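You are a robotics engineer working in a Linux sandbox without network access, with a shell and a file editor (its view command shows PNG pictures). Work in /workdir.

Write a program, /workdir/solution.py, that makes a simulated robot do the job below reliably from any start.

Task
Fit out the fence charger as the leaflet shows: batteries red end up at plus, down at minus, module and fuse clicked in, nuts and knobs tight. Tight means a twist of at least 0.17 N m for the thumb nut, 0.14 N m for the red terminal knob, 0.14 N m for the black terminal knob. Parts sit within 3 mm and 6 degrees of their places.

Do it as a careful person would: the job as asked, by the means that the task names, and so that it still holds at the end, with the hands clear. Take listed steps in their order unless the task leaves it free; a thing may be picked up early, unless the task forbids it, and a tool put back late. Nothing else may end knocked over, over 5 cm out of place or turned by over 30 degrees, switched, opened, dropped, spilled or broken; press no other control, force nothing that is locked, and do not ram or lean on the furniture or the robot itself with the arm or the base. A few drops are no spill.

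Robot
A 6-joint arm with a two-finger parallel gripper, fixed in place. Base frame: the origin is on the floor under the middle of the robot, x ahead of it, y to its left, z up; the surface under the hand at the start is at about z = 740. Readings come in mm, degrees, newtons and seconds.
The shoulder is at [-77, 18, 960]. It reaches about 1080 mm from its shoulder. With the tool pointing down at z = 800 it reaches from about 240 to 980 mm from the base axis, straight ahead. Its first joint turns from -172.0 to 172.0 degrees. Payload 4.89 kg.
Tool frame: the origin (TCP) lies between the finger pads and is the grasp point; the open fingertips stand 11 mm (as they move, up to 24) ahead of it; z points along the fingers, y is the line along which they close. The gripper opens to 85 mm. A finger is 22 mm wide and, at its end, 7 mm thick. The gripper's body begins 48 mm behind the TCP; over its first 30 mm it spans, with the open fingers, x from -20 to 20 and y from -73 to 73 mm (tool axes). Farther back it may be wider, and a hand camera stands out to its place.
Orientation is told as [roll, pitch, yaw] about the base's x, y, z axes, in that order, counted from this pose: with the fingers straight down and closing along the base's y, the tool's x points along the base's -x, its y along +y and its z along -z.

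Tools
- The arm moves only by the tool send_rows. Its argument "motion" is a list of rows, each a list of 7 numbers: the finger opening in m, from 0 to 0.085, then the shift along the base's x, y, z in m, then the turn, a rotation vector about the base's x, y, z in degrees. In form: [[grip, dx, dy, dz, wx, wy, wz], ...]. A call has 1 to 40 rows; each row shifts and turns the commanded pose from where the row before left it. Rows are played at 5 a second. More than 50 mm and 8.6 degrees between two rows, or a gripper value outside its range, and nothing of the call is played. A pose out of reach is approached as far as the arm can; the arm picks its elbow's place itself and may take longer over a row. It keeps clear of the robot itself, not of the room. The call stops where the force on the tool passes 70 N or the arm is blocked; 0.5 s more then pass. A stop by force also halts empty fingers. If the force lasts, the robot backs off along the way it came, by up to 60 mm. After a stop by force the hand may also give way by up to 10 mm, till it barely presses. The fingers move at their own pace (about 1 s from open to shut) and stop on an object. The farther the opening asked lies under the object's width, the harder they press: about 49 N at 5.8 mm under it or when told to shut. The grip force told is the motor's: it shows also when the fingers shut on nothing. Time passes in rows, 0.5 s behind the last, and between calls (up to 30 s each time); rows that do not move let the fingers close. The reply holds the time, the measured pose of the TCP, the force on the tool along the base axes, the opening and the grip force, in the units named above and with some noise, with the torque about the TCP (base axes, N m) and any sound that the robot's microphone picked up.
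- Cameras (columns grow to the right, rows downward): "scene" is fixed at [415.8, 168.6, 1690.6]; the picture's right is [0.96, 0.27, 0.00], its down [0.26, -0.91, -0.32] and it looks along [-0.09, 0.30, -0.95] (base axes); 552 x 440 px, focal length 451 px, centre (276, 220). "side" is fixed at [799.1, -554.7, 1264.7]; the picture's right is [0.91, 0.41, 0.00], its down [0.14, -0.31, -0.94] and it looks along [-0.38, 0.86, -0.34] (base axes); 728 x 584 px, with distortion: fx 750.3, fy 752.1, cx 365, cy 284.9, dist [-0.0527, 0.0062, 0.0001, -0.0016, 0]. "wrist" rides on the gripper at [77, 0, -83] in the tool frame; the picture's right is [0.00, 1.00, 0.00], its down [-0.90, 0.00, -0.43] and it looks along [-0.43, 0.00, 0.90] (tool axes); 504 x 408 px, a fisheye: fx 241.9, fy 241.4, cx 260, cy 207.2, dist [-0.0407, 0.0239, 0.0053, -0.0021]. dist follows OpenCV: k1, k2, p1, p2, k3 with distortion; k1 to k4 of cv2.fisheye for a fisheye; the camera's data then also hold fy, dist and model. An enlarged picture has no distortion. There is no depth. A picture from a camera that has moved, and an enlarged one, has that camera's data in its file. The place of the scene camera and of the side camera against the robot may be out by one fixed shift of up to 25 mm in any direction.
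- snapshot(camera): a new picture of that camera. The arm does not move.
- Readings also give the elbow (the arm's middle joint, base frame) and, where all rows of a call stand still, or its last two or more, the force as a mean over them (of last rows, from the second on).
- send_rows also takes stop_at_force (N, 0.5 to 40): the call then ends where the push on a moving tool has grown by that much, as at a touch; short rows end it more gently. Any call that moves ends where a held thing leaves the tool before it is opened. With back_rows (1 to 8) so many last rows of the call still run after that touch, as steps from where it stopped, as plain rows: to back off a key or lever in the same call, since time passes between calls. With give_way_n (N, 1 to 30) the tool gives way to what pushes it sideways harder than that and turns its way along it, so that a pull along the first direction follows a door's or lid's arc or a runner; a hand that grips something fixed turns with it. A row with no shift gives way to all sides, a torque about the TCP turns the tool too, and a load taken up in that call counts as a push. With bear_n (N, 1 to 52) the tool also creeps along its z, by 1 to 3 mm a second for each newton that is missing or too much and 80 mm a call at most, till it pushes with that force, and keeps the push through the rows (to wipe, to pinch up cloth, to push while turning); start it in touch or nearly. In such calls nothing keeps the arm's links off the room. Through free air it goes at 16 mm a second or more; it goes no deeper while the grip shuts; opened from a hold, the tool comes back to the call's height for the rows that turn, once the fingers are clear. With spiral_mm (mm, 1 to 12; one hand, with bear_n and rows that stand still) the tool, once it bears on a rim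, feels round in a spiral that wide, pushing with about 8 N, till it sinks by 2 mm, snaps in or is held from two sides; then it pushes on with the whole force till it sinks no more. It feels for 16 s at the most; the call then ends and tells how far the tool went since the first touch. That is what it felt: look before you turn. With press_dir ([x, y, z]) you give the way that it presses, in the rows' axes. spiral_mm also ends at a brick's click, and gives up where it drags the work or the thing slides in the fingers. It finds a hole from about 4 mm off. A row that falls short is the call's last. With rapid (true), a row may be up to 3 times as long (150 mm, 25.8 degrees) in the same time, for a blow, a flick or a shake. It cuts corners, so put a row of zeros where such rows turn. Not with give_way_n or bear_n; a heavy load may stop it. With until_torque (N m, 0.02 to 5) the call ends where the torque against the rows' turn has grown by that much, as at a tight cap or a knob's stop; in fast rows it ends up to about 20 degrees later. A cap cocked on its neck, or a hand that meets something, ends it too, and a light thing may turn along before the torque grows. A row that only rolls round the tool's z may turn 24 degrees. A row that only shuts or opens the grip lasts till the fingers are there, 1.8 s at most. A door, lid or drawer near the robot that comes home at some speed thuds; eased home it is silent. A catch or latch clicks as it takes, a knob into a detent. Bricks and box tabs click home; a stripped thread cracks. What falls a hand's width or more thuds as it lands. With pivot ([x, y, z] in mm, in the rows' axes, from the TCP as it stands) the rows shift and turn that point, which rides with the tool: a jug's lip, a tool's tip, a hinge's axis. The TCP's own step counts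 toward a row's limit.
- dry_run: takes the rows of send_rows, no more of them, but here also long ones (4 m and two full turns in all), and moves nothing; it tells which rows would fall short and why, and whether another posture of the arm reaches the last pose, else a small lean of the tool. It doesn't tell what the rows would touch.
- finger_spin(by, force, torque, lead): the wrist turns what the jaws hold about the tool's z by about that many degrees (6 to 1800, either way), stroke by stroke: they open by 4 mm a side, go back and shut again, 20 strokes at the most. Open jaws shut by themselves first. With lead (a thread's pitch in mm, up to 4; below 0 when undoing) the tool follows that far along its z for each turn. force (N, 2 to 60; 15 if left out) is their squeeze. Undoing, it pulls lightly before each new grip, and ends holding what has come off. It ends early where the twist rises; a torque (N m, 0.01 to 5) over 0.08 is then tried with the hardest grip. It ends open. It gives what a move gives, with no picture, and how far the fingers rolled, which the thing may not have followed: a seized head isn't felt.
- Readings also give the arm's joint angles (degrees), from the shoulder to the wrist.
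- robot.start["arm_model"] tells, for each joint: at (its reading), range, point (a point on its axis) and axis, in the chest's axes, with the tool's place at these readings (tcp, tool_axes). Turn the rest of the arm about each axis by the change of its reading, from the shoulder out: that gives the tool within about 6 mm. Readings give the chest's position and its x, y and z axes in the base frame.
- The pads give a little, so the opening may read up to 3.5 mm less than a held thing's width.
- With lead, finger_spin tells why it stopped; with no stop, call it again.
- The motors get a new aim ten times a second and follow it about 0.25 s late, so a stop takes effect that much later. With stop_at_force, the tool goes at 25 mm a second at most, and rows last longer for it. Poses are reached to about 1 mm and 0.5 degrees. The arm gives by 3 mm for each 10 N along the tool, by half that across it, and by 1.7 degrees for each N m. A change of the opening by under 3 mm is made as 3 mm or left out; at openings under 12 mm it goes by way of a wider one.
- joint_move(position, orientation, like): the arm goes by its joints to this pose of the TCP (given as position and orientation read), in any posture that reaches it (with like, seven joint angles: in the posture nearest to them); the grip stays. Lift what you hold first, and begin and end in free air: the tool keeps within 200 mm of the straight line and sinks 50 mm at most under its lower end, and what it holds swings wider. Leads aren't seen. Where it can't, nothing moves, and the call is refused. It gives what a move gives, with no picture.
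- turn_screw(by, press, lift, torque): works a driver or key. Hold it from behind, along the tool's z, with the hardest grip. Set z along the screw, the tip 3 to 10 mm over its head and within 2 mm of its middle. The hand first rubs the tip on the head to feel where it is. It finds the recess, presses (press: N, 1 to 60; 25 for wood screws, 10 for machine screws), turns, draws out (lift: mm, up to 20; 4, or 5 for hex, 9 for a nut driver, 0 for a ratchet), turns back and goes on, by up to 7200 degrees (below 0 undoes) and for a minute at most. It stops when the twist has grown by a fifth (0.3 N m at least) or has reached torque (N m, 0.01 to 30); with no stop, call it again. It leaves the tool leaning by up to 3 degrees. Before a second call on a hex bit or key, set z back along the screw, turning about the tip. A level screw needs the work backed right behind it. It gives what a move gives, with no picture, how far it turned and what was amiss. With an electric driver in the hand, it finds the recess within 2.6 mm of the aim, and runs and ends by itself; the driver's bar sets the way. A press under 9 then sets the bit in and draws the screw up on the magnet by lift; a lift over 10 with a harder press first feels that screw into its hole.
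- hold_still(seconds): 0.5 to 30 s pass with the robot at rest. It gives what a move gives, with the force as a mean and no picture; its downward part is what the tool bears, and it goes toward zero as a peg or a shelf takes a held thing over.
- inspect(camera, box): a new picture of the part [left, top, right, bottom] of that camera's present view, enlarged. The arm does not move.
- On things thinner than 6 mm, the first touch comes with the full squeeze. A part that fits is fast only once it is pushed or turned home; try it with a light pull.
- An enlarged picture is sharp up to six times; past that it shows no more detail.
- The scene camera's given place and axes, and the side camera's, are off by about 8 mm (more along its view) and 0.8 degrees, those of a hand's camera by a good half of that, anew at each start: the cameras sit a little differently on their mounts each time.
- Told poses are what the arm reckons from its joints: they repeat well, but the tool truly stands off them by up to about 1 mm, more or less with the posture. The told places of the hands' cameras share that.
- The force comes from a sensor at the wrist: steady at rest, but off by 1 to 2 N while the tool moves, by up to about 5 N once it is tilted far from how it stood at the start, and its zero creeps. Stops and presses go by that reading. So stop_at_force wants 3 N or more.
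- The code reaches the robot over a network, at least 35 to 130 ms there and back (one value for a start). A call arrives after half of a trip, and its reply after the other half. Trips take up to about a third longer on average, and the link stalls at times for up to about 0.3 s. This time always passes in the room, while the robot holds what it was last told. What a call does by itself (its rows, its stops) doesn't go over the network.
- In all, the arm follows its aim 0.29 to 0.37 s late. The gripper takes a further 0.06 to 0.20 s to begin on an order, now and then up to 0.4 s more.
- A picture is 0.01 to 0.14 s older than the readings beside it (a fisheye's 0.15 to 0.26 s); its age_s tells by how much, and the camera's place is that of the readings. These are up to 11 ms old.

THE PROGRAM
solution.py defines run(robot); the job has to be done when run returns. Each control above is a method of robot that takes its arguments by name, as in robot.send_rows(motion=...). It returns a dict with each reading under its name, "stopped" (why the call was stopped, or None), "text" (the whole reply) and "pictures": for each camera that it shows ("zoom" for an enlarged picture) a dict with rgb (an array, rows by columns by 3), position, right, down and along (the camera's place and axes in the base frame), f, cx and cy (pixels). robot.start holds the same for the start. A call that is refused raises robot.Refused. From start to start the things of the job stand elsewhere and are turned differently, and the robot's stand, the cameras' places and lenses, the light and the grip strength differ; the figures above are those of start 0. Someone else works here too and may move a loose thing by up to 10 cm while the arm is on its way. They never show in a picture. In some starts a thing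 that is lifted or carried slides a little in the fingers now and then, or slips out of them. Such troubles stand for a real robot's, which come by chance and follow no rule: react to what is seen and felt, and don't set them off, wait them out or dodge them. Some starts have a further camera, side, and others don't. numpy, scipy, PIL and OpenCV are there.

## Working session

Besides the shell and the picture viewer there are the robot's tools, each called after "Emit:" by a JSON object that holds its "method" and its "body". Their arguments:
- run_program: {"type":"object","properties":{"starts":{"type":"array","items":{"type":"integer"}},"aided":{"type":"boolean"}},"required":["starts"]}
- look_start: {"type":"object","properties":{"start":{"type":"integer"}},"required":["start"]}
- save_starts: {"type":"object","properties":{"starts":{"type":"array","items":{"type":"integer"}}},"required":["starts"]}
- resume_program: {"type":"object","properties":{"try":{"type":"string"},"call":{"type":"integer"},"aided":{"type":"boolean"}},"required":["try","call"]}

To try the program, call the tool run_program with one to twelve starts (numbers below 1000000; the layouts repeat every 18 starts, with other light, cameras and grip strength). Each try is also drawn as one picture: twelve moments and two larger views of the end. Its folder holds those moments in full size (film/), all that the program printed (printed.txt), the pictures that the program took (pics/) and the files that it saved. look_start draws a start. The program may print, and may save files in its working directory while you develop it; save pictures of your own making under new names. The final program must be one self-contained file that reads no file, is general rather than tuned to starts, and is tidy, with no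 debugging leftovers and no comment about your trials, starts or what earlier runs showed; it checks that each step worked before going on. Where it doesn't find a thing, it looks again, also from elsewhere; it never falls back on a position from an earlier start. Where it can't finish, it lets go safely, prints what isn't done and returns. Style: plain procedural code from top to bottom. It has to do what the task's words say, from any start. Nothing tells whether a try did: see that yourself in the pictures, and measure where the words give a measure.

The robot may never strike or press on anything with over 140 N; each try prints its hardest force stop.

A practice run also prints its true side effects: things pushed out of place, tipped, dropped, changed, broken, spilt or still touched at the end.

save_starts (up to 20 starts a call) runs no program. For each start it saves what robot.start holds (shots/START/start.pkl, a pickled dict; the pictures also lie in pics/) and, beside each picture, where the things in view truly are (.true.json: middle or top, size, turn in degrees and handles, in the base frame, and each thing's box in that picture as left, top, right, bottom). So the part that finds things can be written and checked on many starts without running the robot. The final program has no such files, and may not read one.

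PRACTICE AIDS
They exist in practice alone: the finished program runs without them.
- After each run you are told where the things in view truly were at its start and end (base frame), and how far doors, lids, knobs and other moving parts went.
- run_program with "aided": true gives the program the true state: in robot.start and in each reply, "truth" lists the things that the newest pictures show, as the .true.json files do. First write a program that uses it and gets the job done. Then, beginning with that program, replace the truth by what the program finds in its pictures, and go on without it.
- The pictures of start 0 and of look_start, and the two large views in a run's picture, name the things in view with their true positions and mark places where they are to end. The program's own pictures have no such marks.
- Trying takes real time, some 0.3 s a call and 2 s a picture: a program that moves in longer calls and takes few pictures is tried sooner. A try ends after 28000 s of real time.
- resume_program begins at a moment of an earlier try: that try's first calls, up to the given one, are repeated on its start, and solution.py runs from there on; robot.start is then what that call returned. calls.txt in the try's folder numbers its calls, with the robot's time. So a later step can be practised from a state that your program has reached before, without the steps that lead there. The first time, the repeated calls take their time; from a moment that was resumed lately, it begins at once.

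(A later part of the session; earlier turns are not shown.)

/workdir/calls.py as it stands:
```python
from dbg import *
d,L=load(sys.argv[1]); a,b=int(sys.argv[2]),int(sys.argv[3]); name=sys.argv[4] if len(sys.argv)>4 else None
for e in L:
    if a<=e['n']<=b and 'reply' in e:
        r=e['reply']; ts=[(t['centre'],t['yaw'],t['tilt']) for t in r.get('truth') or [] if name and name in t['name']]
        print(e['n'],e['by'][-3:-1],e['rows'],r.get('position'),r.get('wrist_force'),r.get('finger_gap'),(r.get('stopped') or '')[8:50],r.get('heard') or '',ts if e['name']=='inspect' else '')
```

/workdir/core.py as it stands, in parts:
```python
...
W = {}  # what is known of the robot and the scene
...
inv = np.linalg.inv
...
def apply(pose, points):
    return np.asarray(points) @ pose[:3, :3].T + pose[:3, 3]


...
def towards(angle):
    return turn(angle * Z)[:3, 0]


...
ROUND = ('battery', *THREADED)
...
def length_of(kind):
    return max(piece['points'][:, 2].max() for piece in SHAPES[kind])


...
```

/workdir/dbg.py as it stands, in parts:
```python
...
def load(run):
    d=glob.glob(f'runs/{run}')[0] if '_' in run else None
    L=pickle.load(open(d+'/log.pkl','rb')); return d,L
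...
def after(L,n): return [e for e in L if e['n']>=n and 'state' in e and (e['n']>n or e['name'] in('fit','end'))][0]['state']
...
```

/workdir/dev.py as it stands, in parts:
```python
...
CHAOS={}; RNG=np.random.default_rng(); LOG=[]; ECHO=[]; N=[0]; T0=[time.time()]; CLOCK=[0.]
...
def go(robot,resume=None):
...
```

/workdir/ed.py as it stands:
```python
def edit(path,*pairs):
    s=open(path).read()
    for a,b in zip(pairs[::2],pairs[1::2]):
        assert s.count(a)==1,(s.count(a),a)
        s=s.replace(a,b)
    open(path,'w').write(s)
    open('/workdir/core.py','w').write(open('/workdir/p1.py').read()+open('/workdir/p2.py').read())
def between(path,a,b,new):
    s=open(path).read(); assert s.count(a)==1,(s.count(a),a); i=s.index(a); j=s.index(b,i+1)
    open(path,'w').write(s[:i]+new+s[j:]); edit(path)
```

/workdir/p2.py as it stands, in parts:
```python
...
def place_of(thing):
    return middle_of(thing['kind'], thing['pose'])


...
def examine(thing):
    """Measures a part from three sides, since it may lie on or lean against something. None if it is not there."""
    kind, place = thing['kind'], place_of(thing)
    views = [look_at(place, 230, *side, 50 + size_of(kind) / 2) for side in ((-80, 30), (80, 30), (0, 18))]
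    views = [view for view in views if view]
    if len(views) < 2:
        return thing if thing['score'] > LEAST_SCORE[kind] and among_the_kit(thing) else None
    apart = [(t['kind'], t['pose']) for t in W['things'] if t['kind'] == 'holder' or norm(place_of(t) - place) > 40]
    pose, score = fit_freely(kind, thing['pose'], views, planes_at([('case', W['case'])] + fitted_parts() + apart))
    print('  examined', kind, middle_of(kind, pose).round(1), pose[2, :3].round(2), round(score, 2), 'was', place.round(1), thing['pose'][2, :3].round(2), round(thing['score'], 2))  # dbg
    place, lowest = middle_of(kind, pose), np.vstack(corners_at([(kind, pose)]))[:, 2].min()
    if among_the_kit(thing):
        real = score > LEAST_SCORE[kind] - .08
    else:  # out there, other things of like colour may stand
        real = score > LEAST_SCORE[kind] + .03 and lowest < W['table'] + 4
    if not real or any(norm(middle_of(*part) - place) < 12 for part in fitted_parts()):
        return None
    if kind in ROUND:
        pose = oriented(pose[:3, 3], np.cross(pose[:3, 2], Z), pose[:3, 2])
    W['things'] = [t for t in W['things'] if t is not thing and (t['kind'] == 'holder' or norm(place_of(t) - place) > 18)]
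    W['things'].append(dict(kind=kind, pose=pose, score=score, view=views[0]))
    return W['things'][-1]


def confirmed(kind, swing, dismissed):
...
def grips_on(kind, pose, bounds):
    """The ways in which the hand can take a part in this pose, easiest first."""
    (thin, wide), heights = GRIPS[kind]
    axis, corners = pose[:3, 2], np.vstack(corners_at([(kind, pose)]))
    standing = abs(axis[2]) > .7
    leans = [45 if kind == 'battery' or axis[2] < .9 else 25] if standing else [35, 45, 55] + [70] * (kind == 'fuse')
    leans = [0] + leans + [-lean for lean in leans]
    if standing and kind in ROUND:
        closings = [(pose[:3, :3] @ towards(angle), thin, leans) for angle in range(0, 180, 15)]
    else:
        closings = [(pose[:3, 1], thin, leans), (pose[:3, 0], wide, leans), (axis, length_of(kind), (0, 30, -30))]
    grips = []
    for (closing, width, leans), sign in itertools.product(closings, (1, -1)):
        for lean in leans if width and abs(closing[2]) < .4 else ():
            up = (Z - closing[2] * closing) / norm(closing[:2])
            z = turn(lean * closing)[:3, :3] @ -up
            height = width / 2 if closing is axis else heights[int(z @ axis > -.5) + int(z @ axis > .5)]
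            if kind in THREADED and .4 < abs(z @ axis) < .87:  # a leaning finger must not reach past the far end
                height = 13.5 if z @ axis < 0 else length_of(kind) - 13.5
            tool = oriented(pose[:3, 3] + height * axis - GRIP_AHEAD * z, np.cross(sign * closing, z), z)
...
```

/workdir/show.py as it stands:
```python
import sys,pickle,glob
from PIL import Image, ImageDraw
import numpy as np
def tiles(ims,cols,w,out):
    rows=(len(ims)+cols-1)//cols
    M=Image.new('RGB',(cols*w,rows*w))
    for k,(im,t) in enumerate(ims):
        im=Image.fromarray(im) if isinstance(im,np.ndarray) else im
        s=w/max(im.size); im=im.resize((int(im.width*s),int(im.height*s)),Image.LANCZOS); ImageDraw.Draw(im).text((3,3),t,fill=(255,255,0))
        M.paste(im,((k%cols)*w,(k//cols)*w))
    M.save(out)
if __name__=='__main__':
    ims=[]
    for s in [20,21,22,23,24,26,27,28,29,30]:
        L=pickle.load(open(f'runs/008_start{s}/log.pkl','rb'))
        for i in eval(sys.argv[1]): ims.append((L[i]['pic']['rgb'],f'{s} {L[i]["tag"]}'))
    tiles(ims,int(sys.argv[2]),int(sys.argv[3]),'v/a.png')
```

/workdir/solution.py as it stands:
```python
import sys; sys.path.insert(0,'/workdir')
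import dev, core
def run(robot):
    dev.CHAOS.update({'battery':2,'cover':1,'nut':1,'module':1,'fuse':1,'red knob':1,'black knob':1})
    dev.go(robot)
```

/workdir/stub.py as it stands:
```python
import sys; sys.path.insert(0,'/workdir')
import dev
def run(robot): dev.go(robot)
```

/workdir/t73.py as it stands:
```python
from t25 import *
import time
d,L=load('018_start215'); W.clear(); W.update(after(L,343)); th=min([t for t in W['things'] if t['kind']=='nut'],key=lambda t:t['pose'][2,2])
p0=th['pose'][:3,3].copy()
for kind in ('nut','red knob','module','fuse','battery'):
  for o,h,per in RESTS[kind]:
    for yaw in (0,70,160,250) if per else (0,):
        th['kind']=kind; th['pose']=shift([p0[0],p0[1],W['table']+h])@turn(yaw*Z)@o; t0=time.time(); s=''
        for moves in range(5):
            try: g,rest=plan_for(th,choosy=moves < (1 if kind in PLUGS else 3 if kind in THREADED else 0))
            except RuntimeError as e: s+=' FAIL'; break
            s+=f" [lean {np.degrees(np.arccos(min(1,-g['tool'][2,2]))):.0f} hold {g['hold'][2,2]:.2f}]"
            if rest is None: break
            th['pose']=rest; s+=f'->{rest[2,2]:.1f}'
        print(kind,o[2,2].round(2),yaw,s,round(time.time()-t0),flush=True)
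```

```bash
cd /workdir; cat > e4.py <<'E'
from ed import *
edit('p2.py',
"""    if standing and kind in ROUND:
        closings = [(pose[:3, :3] @ towards(angle), thin, leans) for angle in range(0, 180, 15)]
    else:
        closings = [(pose[:3, 1], thin, leans), (pose[:3, 0], wide, leans), (axis, length_of(kind), (0, 30, -30))]
""","""    if kind in ROUND:
        closings = [(pose[:3, :3] @ towards(angle), thin, leans) for angle in range(0, 180, 15)]
        closings = closings if standing else [min(closings, key=lambda closing: abs(closing[0][2]))]
    else:
        closings = [(pose[:3, 1], thin, leans), (pose[:3, 0], wide, leans)]
    closings.append((axis, length_of(kind), (0, 30, -30)))
""")
E
python e4.py; sed -i "s/for kind in ('nut','red knob','module','fuse','battery'):/W['fitted']=[]\nfor kind in ('nut','red knob','battery'):/" t73.py; python t73.py
```

```text
nut 1.0 0  [lean 0 hold -1.00] 0
nut 0.0 0  [lean 45 hold -0.71]->1.0 [lean 0 hold -1.00] 1
nut 0.0 70  [lean 0 hold -0.00]->0.0 [lean 45 hold -0.71]->1.0 [lean 0 hold -1.00] 2
nut 0.0 160  [lean 0 hold -0.00]->0.0 [lean 45 hold -0.71]->1.0 [lean 0 hold -1.00] 2
nut 0.0 250  [lean 45 hold -0.71]->1.0 [lean 0 hold -1.00] 1
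nut -1.0 0  [lean 45 hold 0.71]->0.0 [lean 0 hold 0.00]->0.0 [lean 45 hold -0.71]->1.0 [lean 0 hold -1.00] 6
nut 0.71 0  [lean 0 hold -0.71]->1.0 [lean 0 hold -1.00] 1
nut 0.71 70  [lean 0 hold -0.71]->1.0 [lean 0 hold -1.00] 1
nut 0.71 160  [lean 0 hold -0.71]->1.0 [lean 0 hold -1.00] 1
nut 0.71 250  [lean 0 hold -0.71]->1.0 [lean 0 hold -1.00] 1
red knob 1.0 0  [lean 0 hold -1.00] 0
red knob 0.09 0  [lean 35 hold -0.64]->1.0 [lean 0 hold -1.00] 1
red knob 0.09 70  [lean 0 hold -0.09]->0.1 [lean 45 hold -0.77]->1.0 [lean 0 hold -1.00] 2
red knob 0.09 160  [lean 0 hold -0.09]->0.1 [lean 45 hold -0.77]->1.0 [lean 0 hold -1.00] 2
red knob 0.09 250  [lean 35 hold -0.64]->1.0 [lean 0 hold -1.00] 1
red knob -1.0 0  [lean 45 hold 0.71]->0.1 [lean 5 hold -0.00]->0.1 [lean 45 hold -0.77]->1.0 [lean 0 hold -1.00] 6
red knob 0.74 0  [lean 0 hold -0.74]->1.0 [lean 0 hold -1.00] 1
red knob 0.74 70  [lean 0 hold -0.74]->1.0 [lean 0 hold -1.00] 1
red knob 0.74 160  [lean 0 hold -0.74]->1.0 [lean 0 hold -1.00] 1
red knob 0.74 250  [lean 0 hold -0.74]->1.0 [lean 0 hold -1.00] 1
battery 0.0 0  [lean 35 hold -0.57] 0
battery 0.0 70  [lean 35 hold 0.57] 0
battery 0.0 160  [lean 35 hold 0.57] 0
battery 0.0 250  [lean 35 hold -0.57] 0
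battery 0.0 0  [lean 35 hold -0.57] 0
battery 0.0 70  [lean 35 hold 0.57] 0
battery 0.0 160  [lean 35 hold 0.57] 0
battery 0.0 250  [lean 35 hold -0.57] 0
battery 1.0 0  [lean 0 hold -1.00] 0
battery -1.0 0  [lean 0 hold 1.00] 0
```

```bash
cd /workdir; cat > chaos_stub.py <<'E'
import sys; sys.path.insert(0,'/workdir')
import dev, core
def run(robot):
    dev.CHAOS.update({'battery':1,'cover':1,'nut':2,'module':1,'fuse':1,'red knob':1,'black knob':1})
    dev.go(robot)
E
cp chaos_stub.py solution.py
```

```text
(no output)
```

Emit:
{"method": "run_program", "body": {"starts": [230,231,232,233,234,235,236,237,238,239,240,241], "aided": true}}

```text
start 230: the program ran to its end; ended at 2235 s after 1073 calls; force stops 0; side effects: none; picture: runs/019_start230/film.png
truly, at the start (base frame, mm): fence charger case middle [336.0, 711.0, 785.0], turned -38.0 degrees; battery middle [79.0, 890.0, 762.0], turned -45.0 degrees; battery middle [117.0, 849.0, 762.0], turned -45.0 degrees; battery middle [157.0, 809.0, 762.0], turned -45.0 degrees; battery middle [144.0, 955.0, 762.0], turned -45.0 degrees; battery middle [184.0, 915.0, 762.0], turned -45.0 degrees; battery middle [222.0, 874.0, 762.0], turned -45.0 degrees; battery cover middle [709.0, 533.0, 761.0], turned 74.0 degrees; thumb nut middle [147.0, 577.0, 747.0], turned -135.0 degrees; thumb nut middle [199.0, 567.0, 747.0], turned 113.0 degrees; red terminal knob middle [239.0, 501.0, 751.0], turned 78.0 degrees; black terminal knob middle [296.0, 528.0, 751.0], turned 79.0 degrees; pulse module middle [530.0, 566.0, 770.0], turned -45.0 degrees; blade fuse middle [349.0, 397.0, 744.0], turned 12.0 degrees
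truly, at the end (base frame, mm): fence charger case middle [336.0, 710.0, 785.0], turned -38.0 degrees; battery middle [266.0, 795.0, 779.0], turned 110.0 degrees; battery middle [310.0, 700.0, 779.0], turned 150.0 degrees; battery middle [303.0, 766.0, 779.0], turned 66.0 degrees; battery middle [273.0, 729.0, 779.0], turned -160.0 degrees; battery middle [340.0, 737.0, 779.0], turned -177.0 degrees; battery middle [237.0, 758.0, 779.0], turned 154.0 degrees; battery cover middle [288.0, 747.0, 809.0], turned -38.0 degrees; thumb nut middle [348.0, 700.0, 821.0], turned -165.0 degrees; thumb nut middle [229.0, 794.0, 821.0], turned -107.0 degrees; red terminal knob middle [364.0, 639.0, 799.0], turned 129.0 degrees; black terminal knob middle [408.0, 605.0, 799.0], turned 97.0 degrees; pulse module middle [448.0, 662.0, 802.0], turned 142.0 degrees; blade fuse middle [404.0, 697.0, 794.0], turned -38.0 degrees; leaflet middle [429.0, 935.0, 873.0], turned -41.0 degrees
1073 2235s Done: the fence charger is fitted out.
calls 1073 clock 2235.0 real 2515 cpu 372

start 231: the program ran to its end; ended at 2077 s after 961 calls; force stops 0; side effects: none; picture: runs/019_start231/film.png
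truly, at the start (base frame, mm): fence charger case middle [334.0, 616.0, 785.0], turned -34.0 degrees; battery middle [43.0, 784.0, 762.0], turned -45.0 degrees; battery middle [82.0, 743.0, 762.0], turned -45.0 degrees; battery middle [121.0, 703.0, 762.0], turned -45.0 degrees; battery middle [108.0, 849.0, 762.0], turned -45.0 degrees; battery middle [148.0, 809.0, 762.0], turned -45.0 degrees; battery middle [187.0, 768.0, 762.0], turned -45.0 degrees; battery cover middle [621.0, 339.0, 761.0], turned -177.0 degrees; thumb nut middle [146.0, 624.0, 747.0], turned -43.0 degrees; thumb nut middle [227.0, 493.0, 747.0], turned 58.0 degrees; red terminal knob middle [320.0, 445.0, 751.0], turned -134.0 degrees; black terminal knob middle [303.0, 393.0, 751.0], turned 159.0 degrees; pulse module middle [517.0, 404.0, 755.0], turned -140.0 degrees; blade fuse middle [441.0, 333.0, 744.0], turned -3.0 degrees; tree spindle middle [704.0, 138.0, 854.0], turned -45.0 degrees; pillar middle [781.0, 265.0, 834.0], turned -45.0 degrees
truly, at the end (base frame, mm): fence charger case middle [334.0, 616.0, 785.0], turned -34.0 degrees; battery middle [259.0, 696.0, 779.0], turned 114.0 degrees; battery middle [310.0, 605.0, 779.0], turned 159.0 degrees; battery middle [298.0, 670.0, 779.0], turned 29.0 degrees; battery middle [271.0, 629.0, 779.0], turned 175.0 degrees; battery middle [337.0, 643.0, 779.0], turned -170.0 degrees; battery middle [233.0, 657.0, 779.0], turned 159.0 degrees; battery cover middle [285.0, 650.0, 809.0], turned -34.0 degrees; thumb nut middle [221.0, 692.0, 821.0], turned 12.0 degrees; thumb nut middle [348.0, 607.0, 821.0], turned 66.0 degrees; red terminal knob middle [368.0, 548.0, 799.0], turned 126.0 degrees; black terminal knob middle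 [415.0, 517.0, 799.0], turned 133.0 degrees; pulse module middle [450.0, 578.0, 802.0], turned 146.0 degrees; blade fuse middle [404.0, 608.0, 795.0], turned -34.0 degrees; leaflet middle [554.0, 730.0, 873.0], turned -49.0 degrees
961 2076s Done: the fence charger is fitted out.
calls 961 clock 2076.5 real 2358 cpu 319

start 232: the program ran to its end; ended at 1844 s after 878 calls; force stops 0; side effects: none; picture: runs/019_start232/film.png
truly, at the start (base frame, mm): fence charger case middle [459.0, 636.0, 785.0], turned -37.0 degrees; battery middle [150.0, 819.0, 762.0], turned -45.0 degrees; battery middle [188.0, 778.0, 762.0], turned -45.0 degrees; battery middle [228.0, 739.0, 762.0], turned -45.0 degrees; battery middle [215.0, 884.0, 762.0], turned -45.0 degrees; battery middle [254.0, 844.0, 762.0], turned -45.0 degrees; battery middle [293.0, 804.0, 762.0], turned -45.0 degrees; battery cover middle [625.0, 258.0, 761.0], turned 121.0 degrees; thumb nut middle [161.0, 590.0, 747.0], turned -21.0 degrees; thumb nut middle [358.0, 540.0, 747.0], turned -72.0 degrees; red terminal knob middle [425.0, 507.0, 751.0], turned -142.0 degrees; black terminal knob middle [324.0, 444.0, 751.0], turned 92.0 degrees; pulse module middle [601.0, 495.0, 770.0], turned -45.0 degrees; blade fuse middle [559.0, 452.0, 762.0], turned -45.0 degrees
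truly, at the end (base frame, mm): fence charger case middle [458.0, 635.0, 785.0], turned -37.0 degrees; battery middle [461.0, 662.0, 779.0], turned -175.0 degrees; battery middle [359.0, 682.0, 779.0], turned 157.0 degrees; battery middle [424.0, 690.0, 779.0], turned 42.0 degrees; battery middle [397.0, 653.0, 779.0], turned -169.0 degrees; battery middle [386.0, 719.0, 779.0], turned 110.0 degrees; battery middle [434.0, 625.0, 779.0], turned 142.0 degrees; battery cover middle [410.0, 671.0, 809.0], turned 143.0 degrees; thumb nut middle [471.0, 626.0, 821.0], turned -54.0 degrees; thumb nut middle [349.0, 717.0, 821.0], turned 59.0 degrees; red terminal knob middle [488.0, 565.0, 799.0], turned -55.0 degrees; black terminal knob middle [533.0, 532.0, 799.0], turned 76.0 degrees; pulse module middle [571.0, 591.0, 802.0], turned -37.0 degrees; blade fuse middle [528.0, 623.0, 795.0], turned 143.0 degrees; leaflet middle [598.0, 820.0, 873.0], turned -43.0 degrees
878 1844s Done: the fence charger is fitted out.
calls 878 clock 1843.5 real 2199 cpu 283

start 233: the program ran to its end; ended at 2085 s after 1024 calls; force stops 0; side effects: none; picture: runs/019_start233/film.png
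truly, at the start (base frame, mm): fence charger case middle [628.0, 121.0, 785.0], turned -89.0 degrees; battery middle [535.0, 473.0, 762.0], turned -90.0 degrees; battery middle [533.0, 417.0, 762.0], turned -90.0 degrees; battery middle [533.0, 361.0, 762.0], turned -90.0 degrees; battery middle [627.0, 473.0, 762.0], turned -90.0 degrees; battery middle [627.0, 417.0, 762.0], turned -90.0 degrees; battery middle [625.0, 361.0, 762.0], turned -90.0 degrees; battery cover middle [695.0, -210.0, 761.0], turned 15.0 degrees; thumb nut middle [477.0, 312.0, 747.0], turned -88.0 degrees; thumb nut middle [404.0, 212.0, 747.0], turned -164.0 degrees; red terminal knob middle [403.0, 145.0, 751.0], turned -73.0 degrees; black terminal knob middle [502.0, 92.0, 751.0], turned 22.0 degrees; pulse module middle [625.0, -75.0, 770.0], turned -90.0 degrees; blade fuse middle [565.0, -75.0, 762.0], turned -90.0 degrees; leaflet middle [847.0, 160.0, 873.0], turned -99.0 degrees
truly, at the end (base frame, mm): fence charger case middle [627.0, 122.0, 785.0], turned -88.0 degrees; battery middle [650.0, 135.0, 779.0], turned 132.0 degrees; battery middle [649.0, 182.0, 779.0], turned 134.0 degrees; battery middle [647.0, 229.0, 779.0], turned 35.0 degrees; battery middle [603.0, 134.0, 779.0], turned -83.0 degrees; battery middle [602.0, 182.0, 779.0], turned 123.0 degrees; battery middle [601.0, 228.0, 779.0], turned 102.0 degrees; battery cover middle [625.0, 182.0, 809.0], turned -89.0 degrees; thumb nut middle [623.0, 258.0, 821.0], turned -61.0 degrees; thumb nut middle [627.0, 106.0, 821.0], turned 178.0 degrees; red terminal knob middle [591.0, 55.0, 799.0], turned -102.0 degrees; black terminal knob middle [592.0, -1.0, 799.0], turned -2.0 degrees; pulse module middle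 [662.0, 5.0, 802.0], turned -88.0 degrees; blade fuse middle [661.0, 61.0, 794.0], turned 92.0 degrees; leaflet middle [847.0, 160.0, 873.0], turned -99.0 degrees
1024 2085s Done: the fence charger is fitted out.
calls 1024 clock 2085.3 real 2411 cpu 353

start 234: the program ran to its end; ended at 2468 s after 1164 calls; force stops 0; side effects: none; picture: runs/019_start234/film.png
truly, at the start (base frame, mm): fence charger case middle [393.0, 506.0, 785.0], turned -46.0 degrees; battery middle [114.0, 713.0, 762.0], turned -45.0 degrees; battery middle [153.0, 672.0, 762.0], turned -45.0 degrees; battery middle [192.0, 633.0, 762.0], turned -45.0 degrees; battery middle [179.0, 778.0, 762.0], turned -45.0 degrees; battery middle [219.0, 738.0, 762.0], turned -45.0 degrees; battery middle [257.0, 698.0, 762.0], turned -45.0 degrees; battery cover middle [456.0, 234.0, 761.0], turned 145.0 degrees; thumb nut middle [149.0, 567.0, 747.0], turned -100.0 degrees; thumb nut middle [215.0, 529.0, 747.0], turned -35.0 degrees; red terminal knob middle [231.0, 434.0, 751.0], turned 68.0 degrees; black terminal knob middle [319.0, 424.0, 751.0], turned 8.0 degrees; pulse module middle [548.0, 535.0, 755.0], turned 50.0 degrees; blade fuse middle [523.0, 346.0, 762.0], turned -45.0 degrees; leaflet middle [607.0, 714.0, 873.0], turned -43.0 degrees
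truly, at the end (base frame, mm): fence charger case middle [393.0, 505.0, 785.0], turned -46.0 degrees; battery middle [401.0, 531.0, 779.0], turned 176.0 degrees; battery middle [302.0, 567.0, 779.0], turned 142.0 degrees; battery middle [368.0, 565.0, 779.0], turned 166.0 degrees; battery middle [334.0, 532.0, 779.0], turned 161.0 degrees; battery middle [336.0, 598.0, 779.0], turned 103.0 degrees; battery middle [368.0, 498.0, 779.0], turned 148.0 degrees; battery cover middle [351.0, 548.0, 809.0], turned 134.0 degrees; thumb nut middle [299.0, 603.0, 821.0], turned 51.0 degrees; thumb nut middle [404.0, 494.0, 821.0], turned 141.0 degrees; red terminal knob middle [412.0, 432.0, 799.0], turned 40.0 degrees; black terminal knob middle [450.0, 391.0, 799.0], turned 129.0 degrees; pulse module middle [498.0, 443.0, 802.0], turned 134.0 degrees; blade fuse middle [460.0, 482.0, 795.0], turned 132.0 degrees; leaflet middle [607.0, 714.0, 873.0], turned -43.0 degrees
1164 2468s Done: the fence charger is fitted out.
calls 1164 clock 2467.8 real 2784 cpu 449

start 235: the program ran to its end; ended at 1568 s after 748 calls; force stops 0; side effects: none; picture: runs/019_start235/film.png
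truly, at the start (base frame, mm): fence charger case middle [282.0, 615.0, 785.0], turned 122.0 degrees; battery middle [8.0, 819.0, 762.0], turned -45.0 degrees; battery middle [47.0, 778.0, 762.0], turned -45.0 degrees; battery middle [86.0, 739.0, 762.0], turned -45.0 degrees; battery middle [73.0, 884.0, 762.0], turned -45.0 degrees; battery middle [113.0, 844.0, 762.0], turned -45.0 degrees; battery middle [151.0, 804.0, 762.0], turned -45.0 degrees; battery cover middle [579.0, 353.0, 761.0], turned -98.0 degrees; thumb nut middle [151.0, 488.0, 747.0], turned -83.0 degrees; thumb nut middle [182.0, 451.0, 747.0], turned -44.0 degrees; red terminal knob middle [239.0, 457.0, 751.0], turned 20.0 degrees; black terminal knob middle [342.0, 404.0, 751.0], turned -21.0 degrees; pulse module middle [504.0, 562.0, 755.0], turned -136.0 degrees; blade fuse middle [422.0, 383.0, 744.0], turned 56.0 degrees
truly, at the end (base frame, mm): fence charger case middle [282.0, 615.0, 785.0], turned 122.0 degrees; battery middle [269.0, 592.0, 779.0], turned 150.0 degrees; battery middle [309.0, 617.0, 779.0], turned -179.0 degrees; battery middle [294.0, 552.0, 779.0], turned 169.0 degrees; battery middle [319.0, 513.0, 779.0], turned 136.0 degrees; battery middle [333.0, 577.0, 779.0], turned 167.0 degrees; battery middle [358.0, 538.0, 779.0], turned 166.0 degrees; battery cover middle [313.0, 565.0, 809.0], turned 122.0 degrees; thumb nut middle [273.0, 629.0, 821.0], turned -112.0 degrees; thumb nut middle [354.0, 500.0, 821.0], turned -80.0 degrees; red terminal knob middle [279.0, 692.0, 805.0], turned 137.0 degrees; black terminal knob middle [342.0, 404.0, 751.0], turned -21.0 degrees; pulse module middle [192.0, 698.0, 803.0], turned 122.0 degrees; blade fuse middle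 [222.0, 652.0, 794.0], turned 122.0 degrees; leaflet middle [489.0, 811.0, 873.0], turned -39.0 degrees
746 1566s Stopped: the red knob could not be fitted.
748 1568s Not done: red knob, black knob
calls 748 clock 1568.1 real 1885 cpu 272

start 236: the program ran to its end; ended at 1830 s after 871 calls; force stops 0; side effects: none; picture: runs/019_start236/film.png
truly, at the start (base frame, mm): fence charger case middle [325.0, 657.0, 785.0], turned -49.0 degrees; battery middle [79.0, 890.0, 762.0], turned -45.0 degrees; battery middle [117.0, 849.0, 762.0], turned -45.0 degrees; battery middle [157.0, 809.0, 762.0], turned -45.0 degrees; battery middle [144.0, 955.0, 762.0], turned -45.0 degrees; battery middle [184.0, 915.0, 762.0], turned -45.0 degrees; battery middle [222.0, 874.0, 762.0], turned -45.0 degrees; battery cover middle [570.0, 415.0, 761.0], turned -120.0 degrees; thumb nut middle [127.0, 691.0, 747.0], turned -65.0 degrees; thumb nut middle [215.0, 484.0, 747.0], turned -95.0 degrees; red terminal knob middle [214.0, 567.0, 751.0], turned 139.0 degrees; black terminal knob middle [304.0, 492.0, 751.0], turned -48.0 degrees; pulse module middle [530.0, 566.0, 770.0], turned -45.0 degrees; blade fuse middle [431.0, 482.0, 744.0], turned -123.0 degrees
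truly, at the end (base frame, mm): fence charger case middle [325.0, 656.0, 785.0], turned -49.0 degrees; battery middle [273.0, 753.0, 779.0], turned -164.0 degrees; battery middle [238.0, 723.0, 779.0], turned 151.0 degrees; battery middle [305.0, 717.0, 779.0], turned 158.0 degrees; battery middle [335.0, 682.0, 779.0], turned 172.0 degrees; battery middle [268.0, 686.0, 779.0], turned 156.0 degrees; battery middle [299.0, 651.0, 779.0], turned 137.0 degrees; battery cover middle [286.0, 702.0, 809.0], turned 131.0 degrees; thumb nut middle [237.0, 760.0, 821.0], turned -140.0 degrees; thumb nut middle [336.0, 644.0, 821.0], turned -166.0 degrees; red terminal knob middle [339.0, 582.0, 799.0], turned 147.0 degrees; black terminal knob middle [376.0, 539.0, 799.0], turned -161.0 degrees; pulse module middle [426.0, 588.0, 802.0], turned 131.0 degrees; blade fuse middle [390.0, 630.0, 794.0], turned -49.0 degrees; leaflet middle [610.0, 768.0, 873.0], turned -45.0 degrees
871 1830s Done: the fence charger is fitted out.
calls 871 clock 1829.8 real 2163 cpu 283

start 237: the program ran to its end; ended at 2016 s after 993 calls; force stops 0; side effects: none; picture: runs/019_start237/film.png
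truly, at the start (base frame, mm): fence charger case middle [397.0, 645.0, 785.0], turned -39.0 degrees; battery middle [79.0, 819.0, 762.0], turned -45.0 degrees; battery middle [117.0, 778.0, 762.0], turned -45.0 degrees; battery middle [157.0, 739.0, 762.0], turned -45.0 degrees; battery middle [144.0, 884.0, 762.0], turned -45.0 degrees; battery middle [184.0, 844.0, 762.0], turned -45.0 degrees; battery middle [222.0, 804.0, 762.0], turned -45.0 degrees; battery cover middle [632.0, 340.0, 761.0], turned -14.0 degrees; thumb nut middle [217.0, 653.0, 747.0], turned 94.0 degrees; thumb nut middle [256.0, 609.0, 747.0], turned -117.0 degrees; red terminal knob middle [261.0, 537.0, 751.0], turned -159.0 degrees; black terminal knob middle [393.0, 471.0, 751.0], turned 37.0 degrees; pulse module middle [530.0, 495.0, 770.0], turned -45.0 degrees; blade fuse middle [395.0, 386.0, 744.0], turned -169.0 degrees; tree spindle middle [739.0, 173.0, 854.0], turned -45.0 degrees
truly, at the end (base frame, mm): fence charger case middle [398.0, 645.0, 785.0], turned -39.0 degrees; battery middle [402.0, 672.0, 779.0], turned 174.0 degrees; battery middle [300.0, 694.0, 779.0], turned 153.0 degrees; battery middle [366.0, 700.0, 779.0], turned 154.0 degrees; battery middle [329.0, 730.0, 779.0], turned 119.0 degrees; battery middle [336.0, 664.0, 779.0], turned -176.0 degrees; battery middle [373.0, 636.0, 779.0], turned 130.0 degrees; battery cover middle [352.0, 682.0, 809.0], turned 141.0 degrees; thumb nut middle [292.0, 730.0, 821.0], turned -30.0 degrees; thumb nut middle [410.0, 635.0, 821.0], turned -123.0 degrees; red terminal knob middle [426.0, 574.0, 799.0], turned 73.0 degrees; black terminal knob middle [469.0, 539.0, 799.0], turned 23.0 degrees; pulse module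 middle [509.0, 597.0, 802.0], turned 141.0 degrees; blade fuse middle [466.0, 631.0, 794.0], turned 142.0 degrees; leaflet middle [539.0, 791.0, 873.0], turned -44.0 degrees
993 2016s Done: the fence charger is fitted out.
calls 993 clock 2015.5 real 2405 cpu 363

start 238: the program ran to its end; ended at 1848 s after 898 calls; force stops 0; side effects: none; picture: runs/019_start238/film.png
truly, at the start (base frame, mm): fence charger case middle [326.0, 634.0, 785.0], turned -41.0 degrees; battery middle [44.0, 784.0, 762.0], turned -45.0 degrees; battery middle [82.0, 743.0, 762.0], turned -45.0 degrees; battery middle [122.0, 703.0, 762.0], turned -45.0 degrees; battery middle [109.0, 849.0, 762.0], turned -45.0 degrees; battery middle [148.0, 809.0, 762.0], turned -45.0 degrees; battery middle [187.0, 768.0, 762.0], turned -45.0 degrees; battery cover middle [470.0, 230.0, 761.0], turned 46.0 degrees; thumb nut middle [148.0, 617.0, 747.0], turned 18.0 degrees; thumb nut middle [235.0, 539.0, 747.0], turned -70.0 degrees; red terminal knob middle [279.0, 457.0, 751.0], turned -74.0 degrees; black terminal knob middle [241.0, 405.0, 751.0], turned -32.0 degrees; pulse module middle [560.0, 500.0, 755.0], turned 38.0 degrees; blade fuse middle [453.0, 417.0, 762.0], turned -45.0 degrees
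truly, at the end (base frame, mm): fence charger case middle [325.0, 634.0, 785.0], turned -41.0 degrees; battery middle [299.0, 624.0, 779.0], turned 121.0 degrees; battery middle [228.0, 687.0, 779.0], turned 145.0 degrees; battery middle [295.0, 691.0, 779.0], turned 149.0 degrees; battery middle [265.0, 655.0, 779.0], turned -163.0 degrees; battery middle [259.0, 722.0, 779.0], turned 92.0 degrees; battery middle [330.0, 659.0, 779.0], turned 16.0 degrees; battery cover middle [279.0, 674.0, 809.0], turned -41.0 degrees; thumb nut middle [337.0, 623.0, 821.0], turned -92.0 degrees; thumb nut middle [223.0, 723.0, 821.0], turned -50.0 degrees; red terminal knob middle [350.0, 562.0, 799.0], turned -86.0 degrees; black terminal knob middle [392.0, 525.0, 799.0], turned -14.0 degrees; pulse module middle [435.0, 581.0, 802.0], turned 140.0 degrees; blade fuse middle [393.0, 617.0, 794.0], turned 139.0 degrees; leaflet middle [529.0, 796.0, 873.0], turned -40.0 degrees
898 1848s Done: the fence charger is fitted out.
calls 898 clock 1848.0 real 2227 cpu 309

start 239: the program ran to its end; ended at 2132 s after 1003 calls; force stops 0; side effects: none; picture: runs/019_start239/film.png
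truly, at the start (base frame, mm): fence charger case middle [588.0, 258.0, 785.0], turned 108.0 degrees; battery middle [535.0, 573.0, 762.0], turned -90.0 degrees; battery middle [533.0, 517.0, 762.0], turned -90.0 degrees; battery middle [533.0, 461.0, 762.0], turned -90.0 degrees; battery middle [627.0, 573.0, 762.0], turned -90.0 degrees; battery middle [627.0, 517.0, 762.0], turned -90.0 degrees; battery middle [625.0, 461.0, 762.0], turned -90.0 degrees; battery cover middle [455.0, -177.0, 761.0], turned -46.0 degrees; thumb nut middle [449.0, 327.0, 747.0], turned -140.0 degrees; thumb nut middle [398.0, 304.0, 747.0], turned 91.0 degrees; red terminal knob middle [392.0, 212.0, 751.0], turned 24.0 degrees; black terminal knob middle [453.0, 23.0, 751.0], turned 129.0 degrees; pulse module middle [671.0, -57.0, 755.0], turned 180.0 degrees; blade fuse middle [556.0, -42.0, 744.0], turned -66.0 degrees; tree spindle middle [545.0, -350.0, 854.0], turned -90.0 degrees; pillar middle [690.0, -315.0, 834.0], turned -90.0 degrees
truly, at the end (base frame, mm): fence charger case middle [587.0, 258.0, 785.0], turned 108.0 degrees; battery middle [569.0, 239.0, 779.0], turned 102.0 degrees; battery middle [642.0, 164.0, 779.0], turned 153.0 degrees; battery middle [613.0, 253.0, 779.0], turned 60.0 degrees; battery middle [599.0, 149.0, 779.0], turned 48.0 degrees; battery middle [629.0, 208.0, 779.0], turned 152.0 degrees; battery middle [584.0, 194.0, 779.0], turned 133.0 degrees; battery cover middle [606.0, 201.0, 809.0], turned 109.0 degrees; thumb nut middle [582.0, 273.0, 821.0], turned 146.0 degrees; thumb nut middle [630.0, 129.0, 821.0], turned 102.0 degrees; red terminal knob middle [602.0, 333.0, 799.0], turned -68.0 degrees; black terminal knob middle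 [523.0, 209.0, 751.0], turned -81.0 degrees; pulse module middle [519.0, 359.0, 802.0], turned 108.0 degrees; blade fuse middle [537.0, 307.0, 794.0], turned 109.0 degrees; leaflet middle [869.0, 146.0, 873.0], turned -87.0 degrees
1001 2128s Stopped: no loose black knob is to be seen.
1003 2132s Not done: black knob
calls 1003 clock 2131.7 real 2424 cpu 412

start 240: the program ran to its end; ended at 2409 s after 1206 calls; force stops 0; side effects: none; picture: runs/019_start240/film.png
truly, at the start (base frame, mm): fence charger case middle [613.0, 201.0, 785.0], turned -82.0 degrees; battery middle [535.0, 523.0, 762.0], turned -90.0 degrees; battery middle [533.0, 467.0, 762.0], turned -90.0 degrees; battery middle [533.0, 411.0, 762.0], turned -90.0 degrees; battery middle [627.0, 523.0, 762.0], turned -90.0 degrees; battery middle [627.0, 467.0, 762.0], turned -90.0 degrees; battery middle [625.0, 411.0, 762.0], turned -90.0 degrees; battery cover middle [549.0, -232.0, 761.0], turned -160.0 degrees; thumb nut middle [320.0, 186.0, 747.0], turned -55.0 degrees; thumb nut middle [439.0, 256.0, 747.0], turned 129.0 degrees; red terminal knob middle [471.0, 53.0, 751.0], turned 94.0 degrees; black terminal knob middle [446.0, 134.0, 751.0], turned -72.0 degrees; pulse module middle [696.0, 8.0, 755.0], turned -69.0 degrees; blade fuse middle [491.0, -5.0, 744.0], turned -50.0 degrees; pillar middle [690.0, -365.0, 834.0], turned -90.0 degrees; pillar middle [690.0, -415.0, 834.0], turned -90.0 degrees
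truly, at the end (base frame, mm): fence charger case middle [612.0, 200.0, 785.0], turned -82.0 degrees; battery middle [621.0, 310.0, 779.0], turned 171.0 degrees; battery middle [574.0, 304.0, 779.0], turned 112.0 degrees; battery middle [627.0, 263.0, 779.0], turned 118.0 degrees; battery middle [580.0, 256.0, 779.0], turned 156.0 degrees; battery middle [633.0, 216.0, 779.0], turned 126.0 degrees; battery middle [586.0, 210.0, 779.0], turned 96.0 degrees; battery cover middle [604.0, 260.0, 809.0], turned 98.0 degrees; thumb nut middle [614.0, 185.0, 821.0], turned -120.0 degrees; thumb nut middle [593.0, 335.0, 821.0], turned 124.0 degrees; red terminal knob middle [583.0, 130.0, 799.0], turned -64.0 degrees; black terminal knob middle [591.0, 74.0, 799.0], turned -60.0 degrees; pulse module middle [659.0, 88.0, 802.0], turned -82.0 degrees; blade fuse middle [652.0, 143.0, 794.0], turned -82.0 degrees; leaflet middle [843.0, 117.0, 873.0], turned -95.0 degrees
1206 2409s Done: the fence charger is fitted out.
calls 1206 clock 2408.6 real 2816 cpu 383

start 241: the program ran to its end; ended at 2328 s after 1128 calls; force stops 0; side effects: none; picture: runs/019_start241/film.png
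truly, at the start (base frame, mm): fence charger case middle [394.0, 712.0, 785.0], turned -46.0 degrees; battery middle [114.0, 854.0, 762.0], turned -45.0 degrees; battery middle [153.0, 814.0, 762.0], turned -45.0 degrees; battery middle [192.0, 774.0, 762.0], turned -45.0 degrees; battery middle [179.0, 919.0, 762.0], turned -45.0 degrees; battery middle [219.0, 880.0, 762.0], turned -45.0 degrees; battery middle [257.0, 839.0, 762.0], turned -45.0 degrees; battery cover middle [583.0, 291.0, 761.0], turned 127.0 degrees; thumb nut middle [279.0, 614.0, 747.0], turned 122.0 degrees; thumb nut middle [223.0, 659.0, 747.0], turned 115.0 degrees; red terminal knob middle [349.0, 528.0, 751.0], turned 179.0 degrees; black terminal knob middle [400.0, 431.0, 751.0], turned -96.0 degrees; pulse module middle [663.0, 624.0, 755.0], turned 21.0 degrees; blade fuse middle [576.0, 445.0, 744.0], turned 139.0 degrees; tree spindle middle [774.0, 209.0, 854.0], turned -45.0 degrees; pillar middle [852.0, 336.0, 834.0], turned -45.0 degrees
truly, at the end (base frame, mm): fence charger case middle [394.0, 712.0, 785.0], turned -46.0 degrees; battery middle [402.0, 737.0, 779.0], turned 173.0 degrees; battery middle [302.0, 772.0, 779.0], turned 163.0 degrees; battery middle [369.0, 772.0, 779.0], turned -60.0 degrees; battery middle [335.0, 738.0, 779.0], turned -169.0 degrees; battery middle [335.0, 805.0, 779.0], turned 90.0 degrees; battery middle [368.0, 705.0, 779.0], turned 146.0 degrees; battery cover middle [351.0, 756.0, 809.0], turned 134.0 degrees; thumb nut middle [299.0, 810.0, 821.0], turned -113.0 degrees; thumb nut middle [405.0, 701.0, 821.0], turned 86.0 degrees; red terminal knob middle [413.0, 638.0, 799.0], turned 70.0 degrees; black terminal knob middle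 [452.0, 598.0, 799.0], turned -50.0 degrees; pulse module middle [498.0, 650.0, 802.0], turned -45.0 degrees; blade fuse middle [460.0, 690.0, 794.0], turned 134.0 degrees; leaflet middle [513.0, 929.0, 873.0], turned -35.0 degrees
1128 2328s Done: the fence charger is fitted out.
calls 1128 clock 2327.8 real 2565 cpu 393
```

```bash
cd /workdir; cp stub.py solution.py; grep -v -E "tighten|stroke|  case|push|  hold" runs/019_start235/log.txt | grep -A22 "== fit ('red" | cut -c1-170; echo; grep -v -E "tighten|stroke|  case|push|  hold" runs/019_start239/log.txt | grep -A32 "== fit ('black" | cut -c1-170
```

```text
674 1449s == fit ('red knob',)
676 1454s red knob at [240. 458. 753.] 0.97 grip 25 41 0.0 lean 0 rest False
678 1459s   close look [ 0.5  0.7  0.   0.   0.  -0.8] 0.97
685 1470s   gripped red knob gap 24.8 force [ 0.2 -0.3  0.8] touched False
688 1473s CHAOS drop red knob 2 6
689 1477s Trying again: the red knob slipped out of the fingers.
701 1497s   examined red knob [238.1 459.5 753.7] [0.01 0.   1.  ] 0.79 was [238.5 459.3 753.5] [0. 0. 1.] 0.99
701 1497s red knob at [238. 459. 754.] 0.79 grip 25 36 9.9 lean 25 rest False
703 1514s   close look [ 1.  -0.3  0.  -0.   0.   0.1] 0.96
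711 1527s   gripped red knob gap 25.2 force [1.6 0.6 1.7] touched False
720 1543s   try 0 in by 9.4 True force [0.5 0.2 1.2] off [-0. -0.] 
721 1544s Trying again: there is no room to turn the red knob.
724 1549s Trying again: there is no room to turn the red knob.
726 1550s Trying again: there is no room to turn the red knob.
728 1552s Trying again: there is no room to turn the red knob.
730 1554s Trying again: there is no room to turn the red knob.
732 1555s Trying again: there is no room to turn the red knob.
734 1557s Trying again: there is no room to turn the red knob.
736 1558s Trying again: there is no room to turn the red knob.
738 1560s Trying again: there is no room to turn the red knob.
740 1562s Trying again: there is no room to turn the red knob.
742 1563s Trying again: there is no room to turn the red knob.
744 1565s Trying again: there is no room to turn the red knob.

848 1766s == fit ('black knob',)
850 1770s black knob at [452.  24. 753.] 0.67 grip 25 41 0.0 lean 0 rest False
852 1772s   close look [0.2 0.5 0.  0.  0.  0.8] 0.61
856 1780s   gripped black knob gap 25.1 force [0.9 2.  1.3] touched False
859 1783s CHAOS drop black knob 4 8
860 1787s Trying again: the black knob slipped out of the fingers.
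873 1810s   examined black knob [571.4 380.3 825.9] [0.17 0.79 0.59] 0.24 was [577.2 376.1 802.8] [0.   0.67 0.74] 0.64
881 1834s   examined black knob [541.4 222.1 802. ] [-0.02  1.    0.09] 0.24 was [541.3 222.5 800.9] [0. 0. 1.] 0.41
889 1858s   examined black knob [552.3 -33.  748.9] [-0.01 -0.   -1.  ] 0.48 was [552.3 -33.2 748.9] [ 0.  0. -1.] 0.67
889 1858s black knob at [552. -33. 749.] 0.48 grip 25 41 1.4 lean 45 rest True
891 1875s   close look [ 0.5 -1.3  0.  -0.  -0.  -1.2] 0.79
895 1883s   gripped black knob gap 25.1 force [ 0.6  2.6 -0.4] touched False
913 1918s   examined black knob [355.  392.5 745.4] [0.05 0.38 0.93] 0.0 was [385.2 360.3 752.5] [-0.96 -0.26  0.09] 1.2
925 1947s   examined black knob [523.1 213.2 753.1] [0.04 0.97 0.25] 0.31 was [523.2 209.5 748.9] [ 0.  0. -1.] 0.4
937 1976s   examined black knob [575.9 384.4 810.7] [0.02 0.75 0.66] 0.27 was [580.3 377.9 803.1] [0.   0.67 0.74] 0.67
945 1999s   examined black knob [564.8 159.4 801.1] [0.04 0.92 0.38] 0.19 was [566.9 151.8 801.2] [0. 0. 1.] 0.44
969 2054s   examined black knob [522.8 213.  753.2] [0.07 0.96 0.25] 0.32 was [523.2 209.7 748.9] [ 0.  0. -1.] 0.72
985 2090s   examined black knob [586.2 374.5 809.8] [0.05 0.81 0.59] 0.26 was [583.6 377.2 803.2] [0.   0.67 0.74] 0.67
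1001 2128s Stopped: no loose black knob is to be seen.
1003 2132s Not done: black knob
```

```bash
cd /workdir; for s in 230 231 232 233 234 235 236 237 238 239 240 241; do echo -n "$s: "; grep "Trying again" runs/019_start$s/log.txt | grep -v slipped | sed 's/^\([0-9]*\) [0-9]*s Trying again: /\1 /' | uniq -f1 -c | tr '\n' ';' | sed 's/  */ /g'; echo; done
```

```text
230: 
231:  1 842 the fingers did not get hold of the black knob.;
232: 
233:  1 772 the red knob is no longer where it was.;
234:  1 329 the fingers did not get hold of the nut.; 1 342 there is no room to grip the nut.;
235:  1 269 the fingers did not get hold of the nut.; 13 721 there is no room to turn the red knob.;
236: 
237: 
238:  1 574 the module is no longer where it was.;
239:  1 254 the cover is no longer where it was.; 1 329 something is in the way of the fingers at the nut.;
240:  1 227 the battery is not on its seat.; 1 849 the fuse is not on its seat.;
241: 
```

```bash
cd /workdir; cat > t70.py <<'E'
from t25 import *
d,L=load('019_start235')
for n in (678,703,721):
    W.clear(); W.update(after(L,n))
    print(n,[(t['kind'],apply(inv(W['case']),place_of(t)).round(),round(t['score'],2)) for t in W['things']])
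E
python t70.py; python calls.py 019_start239 856 930 black | grep "\[(" | cut -c1-200; python dbg.py 400 019_start239:862,887,891,907,909,911,921,923
```

```text
678 [('nut', array([-631., -262.,  -36.]), np.float64(0.65)), ('black knob', array([-211.,   61.,  -35.]), np.float64(0.57)), ('holder', array([-202.,  -58.,  -40.]), np.float64(0.56))]
703 [('nut', array([-631., -263.,  -36.]), np.float64(0.65)), ('red knob', array([ 57., -31.,  15.]), np.float64(0.75)), ('black knob', array([-211.,   61.,  -35.]), np.float64(0.65)), ('holder', array([-205.,  -59.,  -40.]), np.float64(0.49))]
721 [('nut', array([-632., -261.,  -36.]), np.float64(0.65)), ('red knob', array([ 56., -31.,  15.]), np.float64(0.75)), ('black knob', array([-212.,   61.,  -35.]), np.float64(0.65)), ('holder', array([-206.,  -59.,  -40.]), np.float64(0.49))]
863 ['refind_case', 'look_at'] 0 None None None   [([553.0, -34.0, 751.0], -33.0, 180)]
865 ['survey', 'look_at'] 0 None None None   [([553.0, -34.0, 751.0], -33.0, 180)]
867 ['confirmed', 'look_at'] 0 None None None   [([553.0, -34.0, 751.0], -33.0, 180)]
869 ['examine', 'look_at'] 0 None None None   [([553.0, -34.0, 751.0], -33.0, 180)]
871 ['examine', 'look_at'] 0 None None None   [([553.0, -34.0, 751.0], -33.0, 180)]
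873 ['examine', 'look_at'] 0 None None None   [([553.0, -34.0, 751.0], -33.0, 180)]
875 ['confirmed', 'look_at'] 0 None None None   [([553.0, -34.0, 751.0], -33.0, 180)]
877 ['examine', 'look_at'] 0 None None None   [([553.0, -34.0, 751.0], -33.0, 180)]
879 ['examine', 'look_at'] 0 None None None   [([553.0, -34.0, 751.0], -33.0, 180)]
881 ['examine', 'look_at'] 0 None None None   [([553.0, -34.0, 751.0], -33.0, 180)]
883 ['confirmed', 'look_at'] 0 None None None   [([553.0, -34.0, 751.0], -33.0, 180)]
885 ['examine', 'look_at'] 0 None None None   [([553.0, -34.0, 751.0], -33.0, 180)]
887 ['examine', 'look_at'] 0 None None None   [([553.0, -34.0, 751.0], -33.0, 180)]
889 ['examine', 'look_at'] 0 None None None   [([553.0, -34.0, 751.0], -33.0, 180)]
891 ['fetch', 'pick_up'] 0 None None None   [([553.0, -34.0, 751.0], -33.0, 180)]
899 ['set_down', 'measure_hold'] 0 None None None   [([438.0, 234.0, 897.0], 90.0, 103)]
907 ['confirmed', 'look_at'] 0 None None None   [([523.0, 209.0, 751.0], -81.0, 180)]
909 ['examine', 'look_at'] 0 None None None   [([523.0, 209.0, 751.0], -81.0, 180)]
911 ['examine', 'look_at'] 0 None None None   [([523.0, 209.0, 751.0], -81.0, 180)]
913 ['examine', 'look_at'] 0 None None None   [([523.0, 209.0, 751.0], -81.0, 180)]
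915 ['survey', 'look_at'] 0 None None None   [([523.0, 209.0, 751.0], -81.0, 180)]
917 ['survey', 'look_at'] 0 None None None   [([523.0, 209.0, 751.0], -81.0, 180)]
919 ['confirmed', 'look_at'] 0 None None None   [([523.0, 209.0, 751.0], -81.0, 180)]
921 ['examine', 'look_at'] 0 None None None   [([523.0, 209.0, 751.0], -81.0, 180)]
923 ['examine', 'look_at'] 0 None None None   [([523.0, 209.0, 751.0], -81.0, 180)]
925 ['examine', 'look_at'] 0 None None None   [([523.0, 209.0, 751.0], -81.0, 180)]
927 ['survey', 'look_at'] 0 None None None   [([523.0, 209.0, 751.0], -81.0, 180)]
929 ['refind_case', 'look_at'] 0 None None None   [([523.0, 209.0, 751.0], -81.0, 180)]Traceback (most recent call last):
  File "/workdir/dbg.py", line 31, in <module>
    ims+=[overlay(d,L,int(n)) for n in ns.split(',')]
          ~~~~~~~^^^^^^^^^^^^
  File "/workdir/dbg.py", line 21, in overlay
    v=view(d,L,n); s=after(L,n); held=[(W['held']['kind'],W['tool']@inv(s['held']['hold'] if s['held'] else W['held']['hold']))] if W['held'] else []
  File "/workdir/dbg.py", line 11, in view
    e=[e for e in L if e['n']==n and 'state' in e and e['name'] in('inspect','snapshot')][0]
      ~~~~~~~~~~~~~~~~~~~~~~~~~~~~~~~~~~~~~~~~~~~~~~~~~~~~~~~~~~~~~~~~~~~~~~~~~~~~~~~~~~~^^^
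IndexError: list index out of range
```

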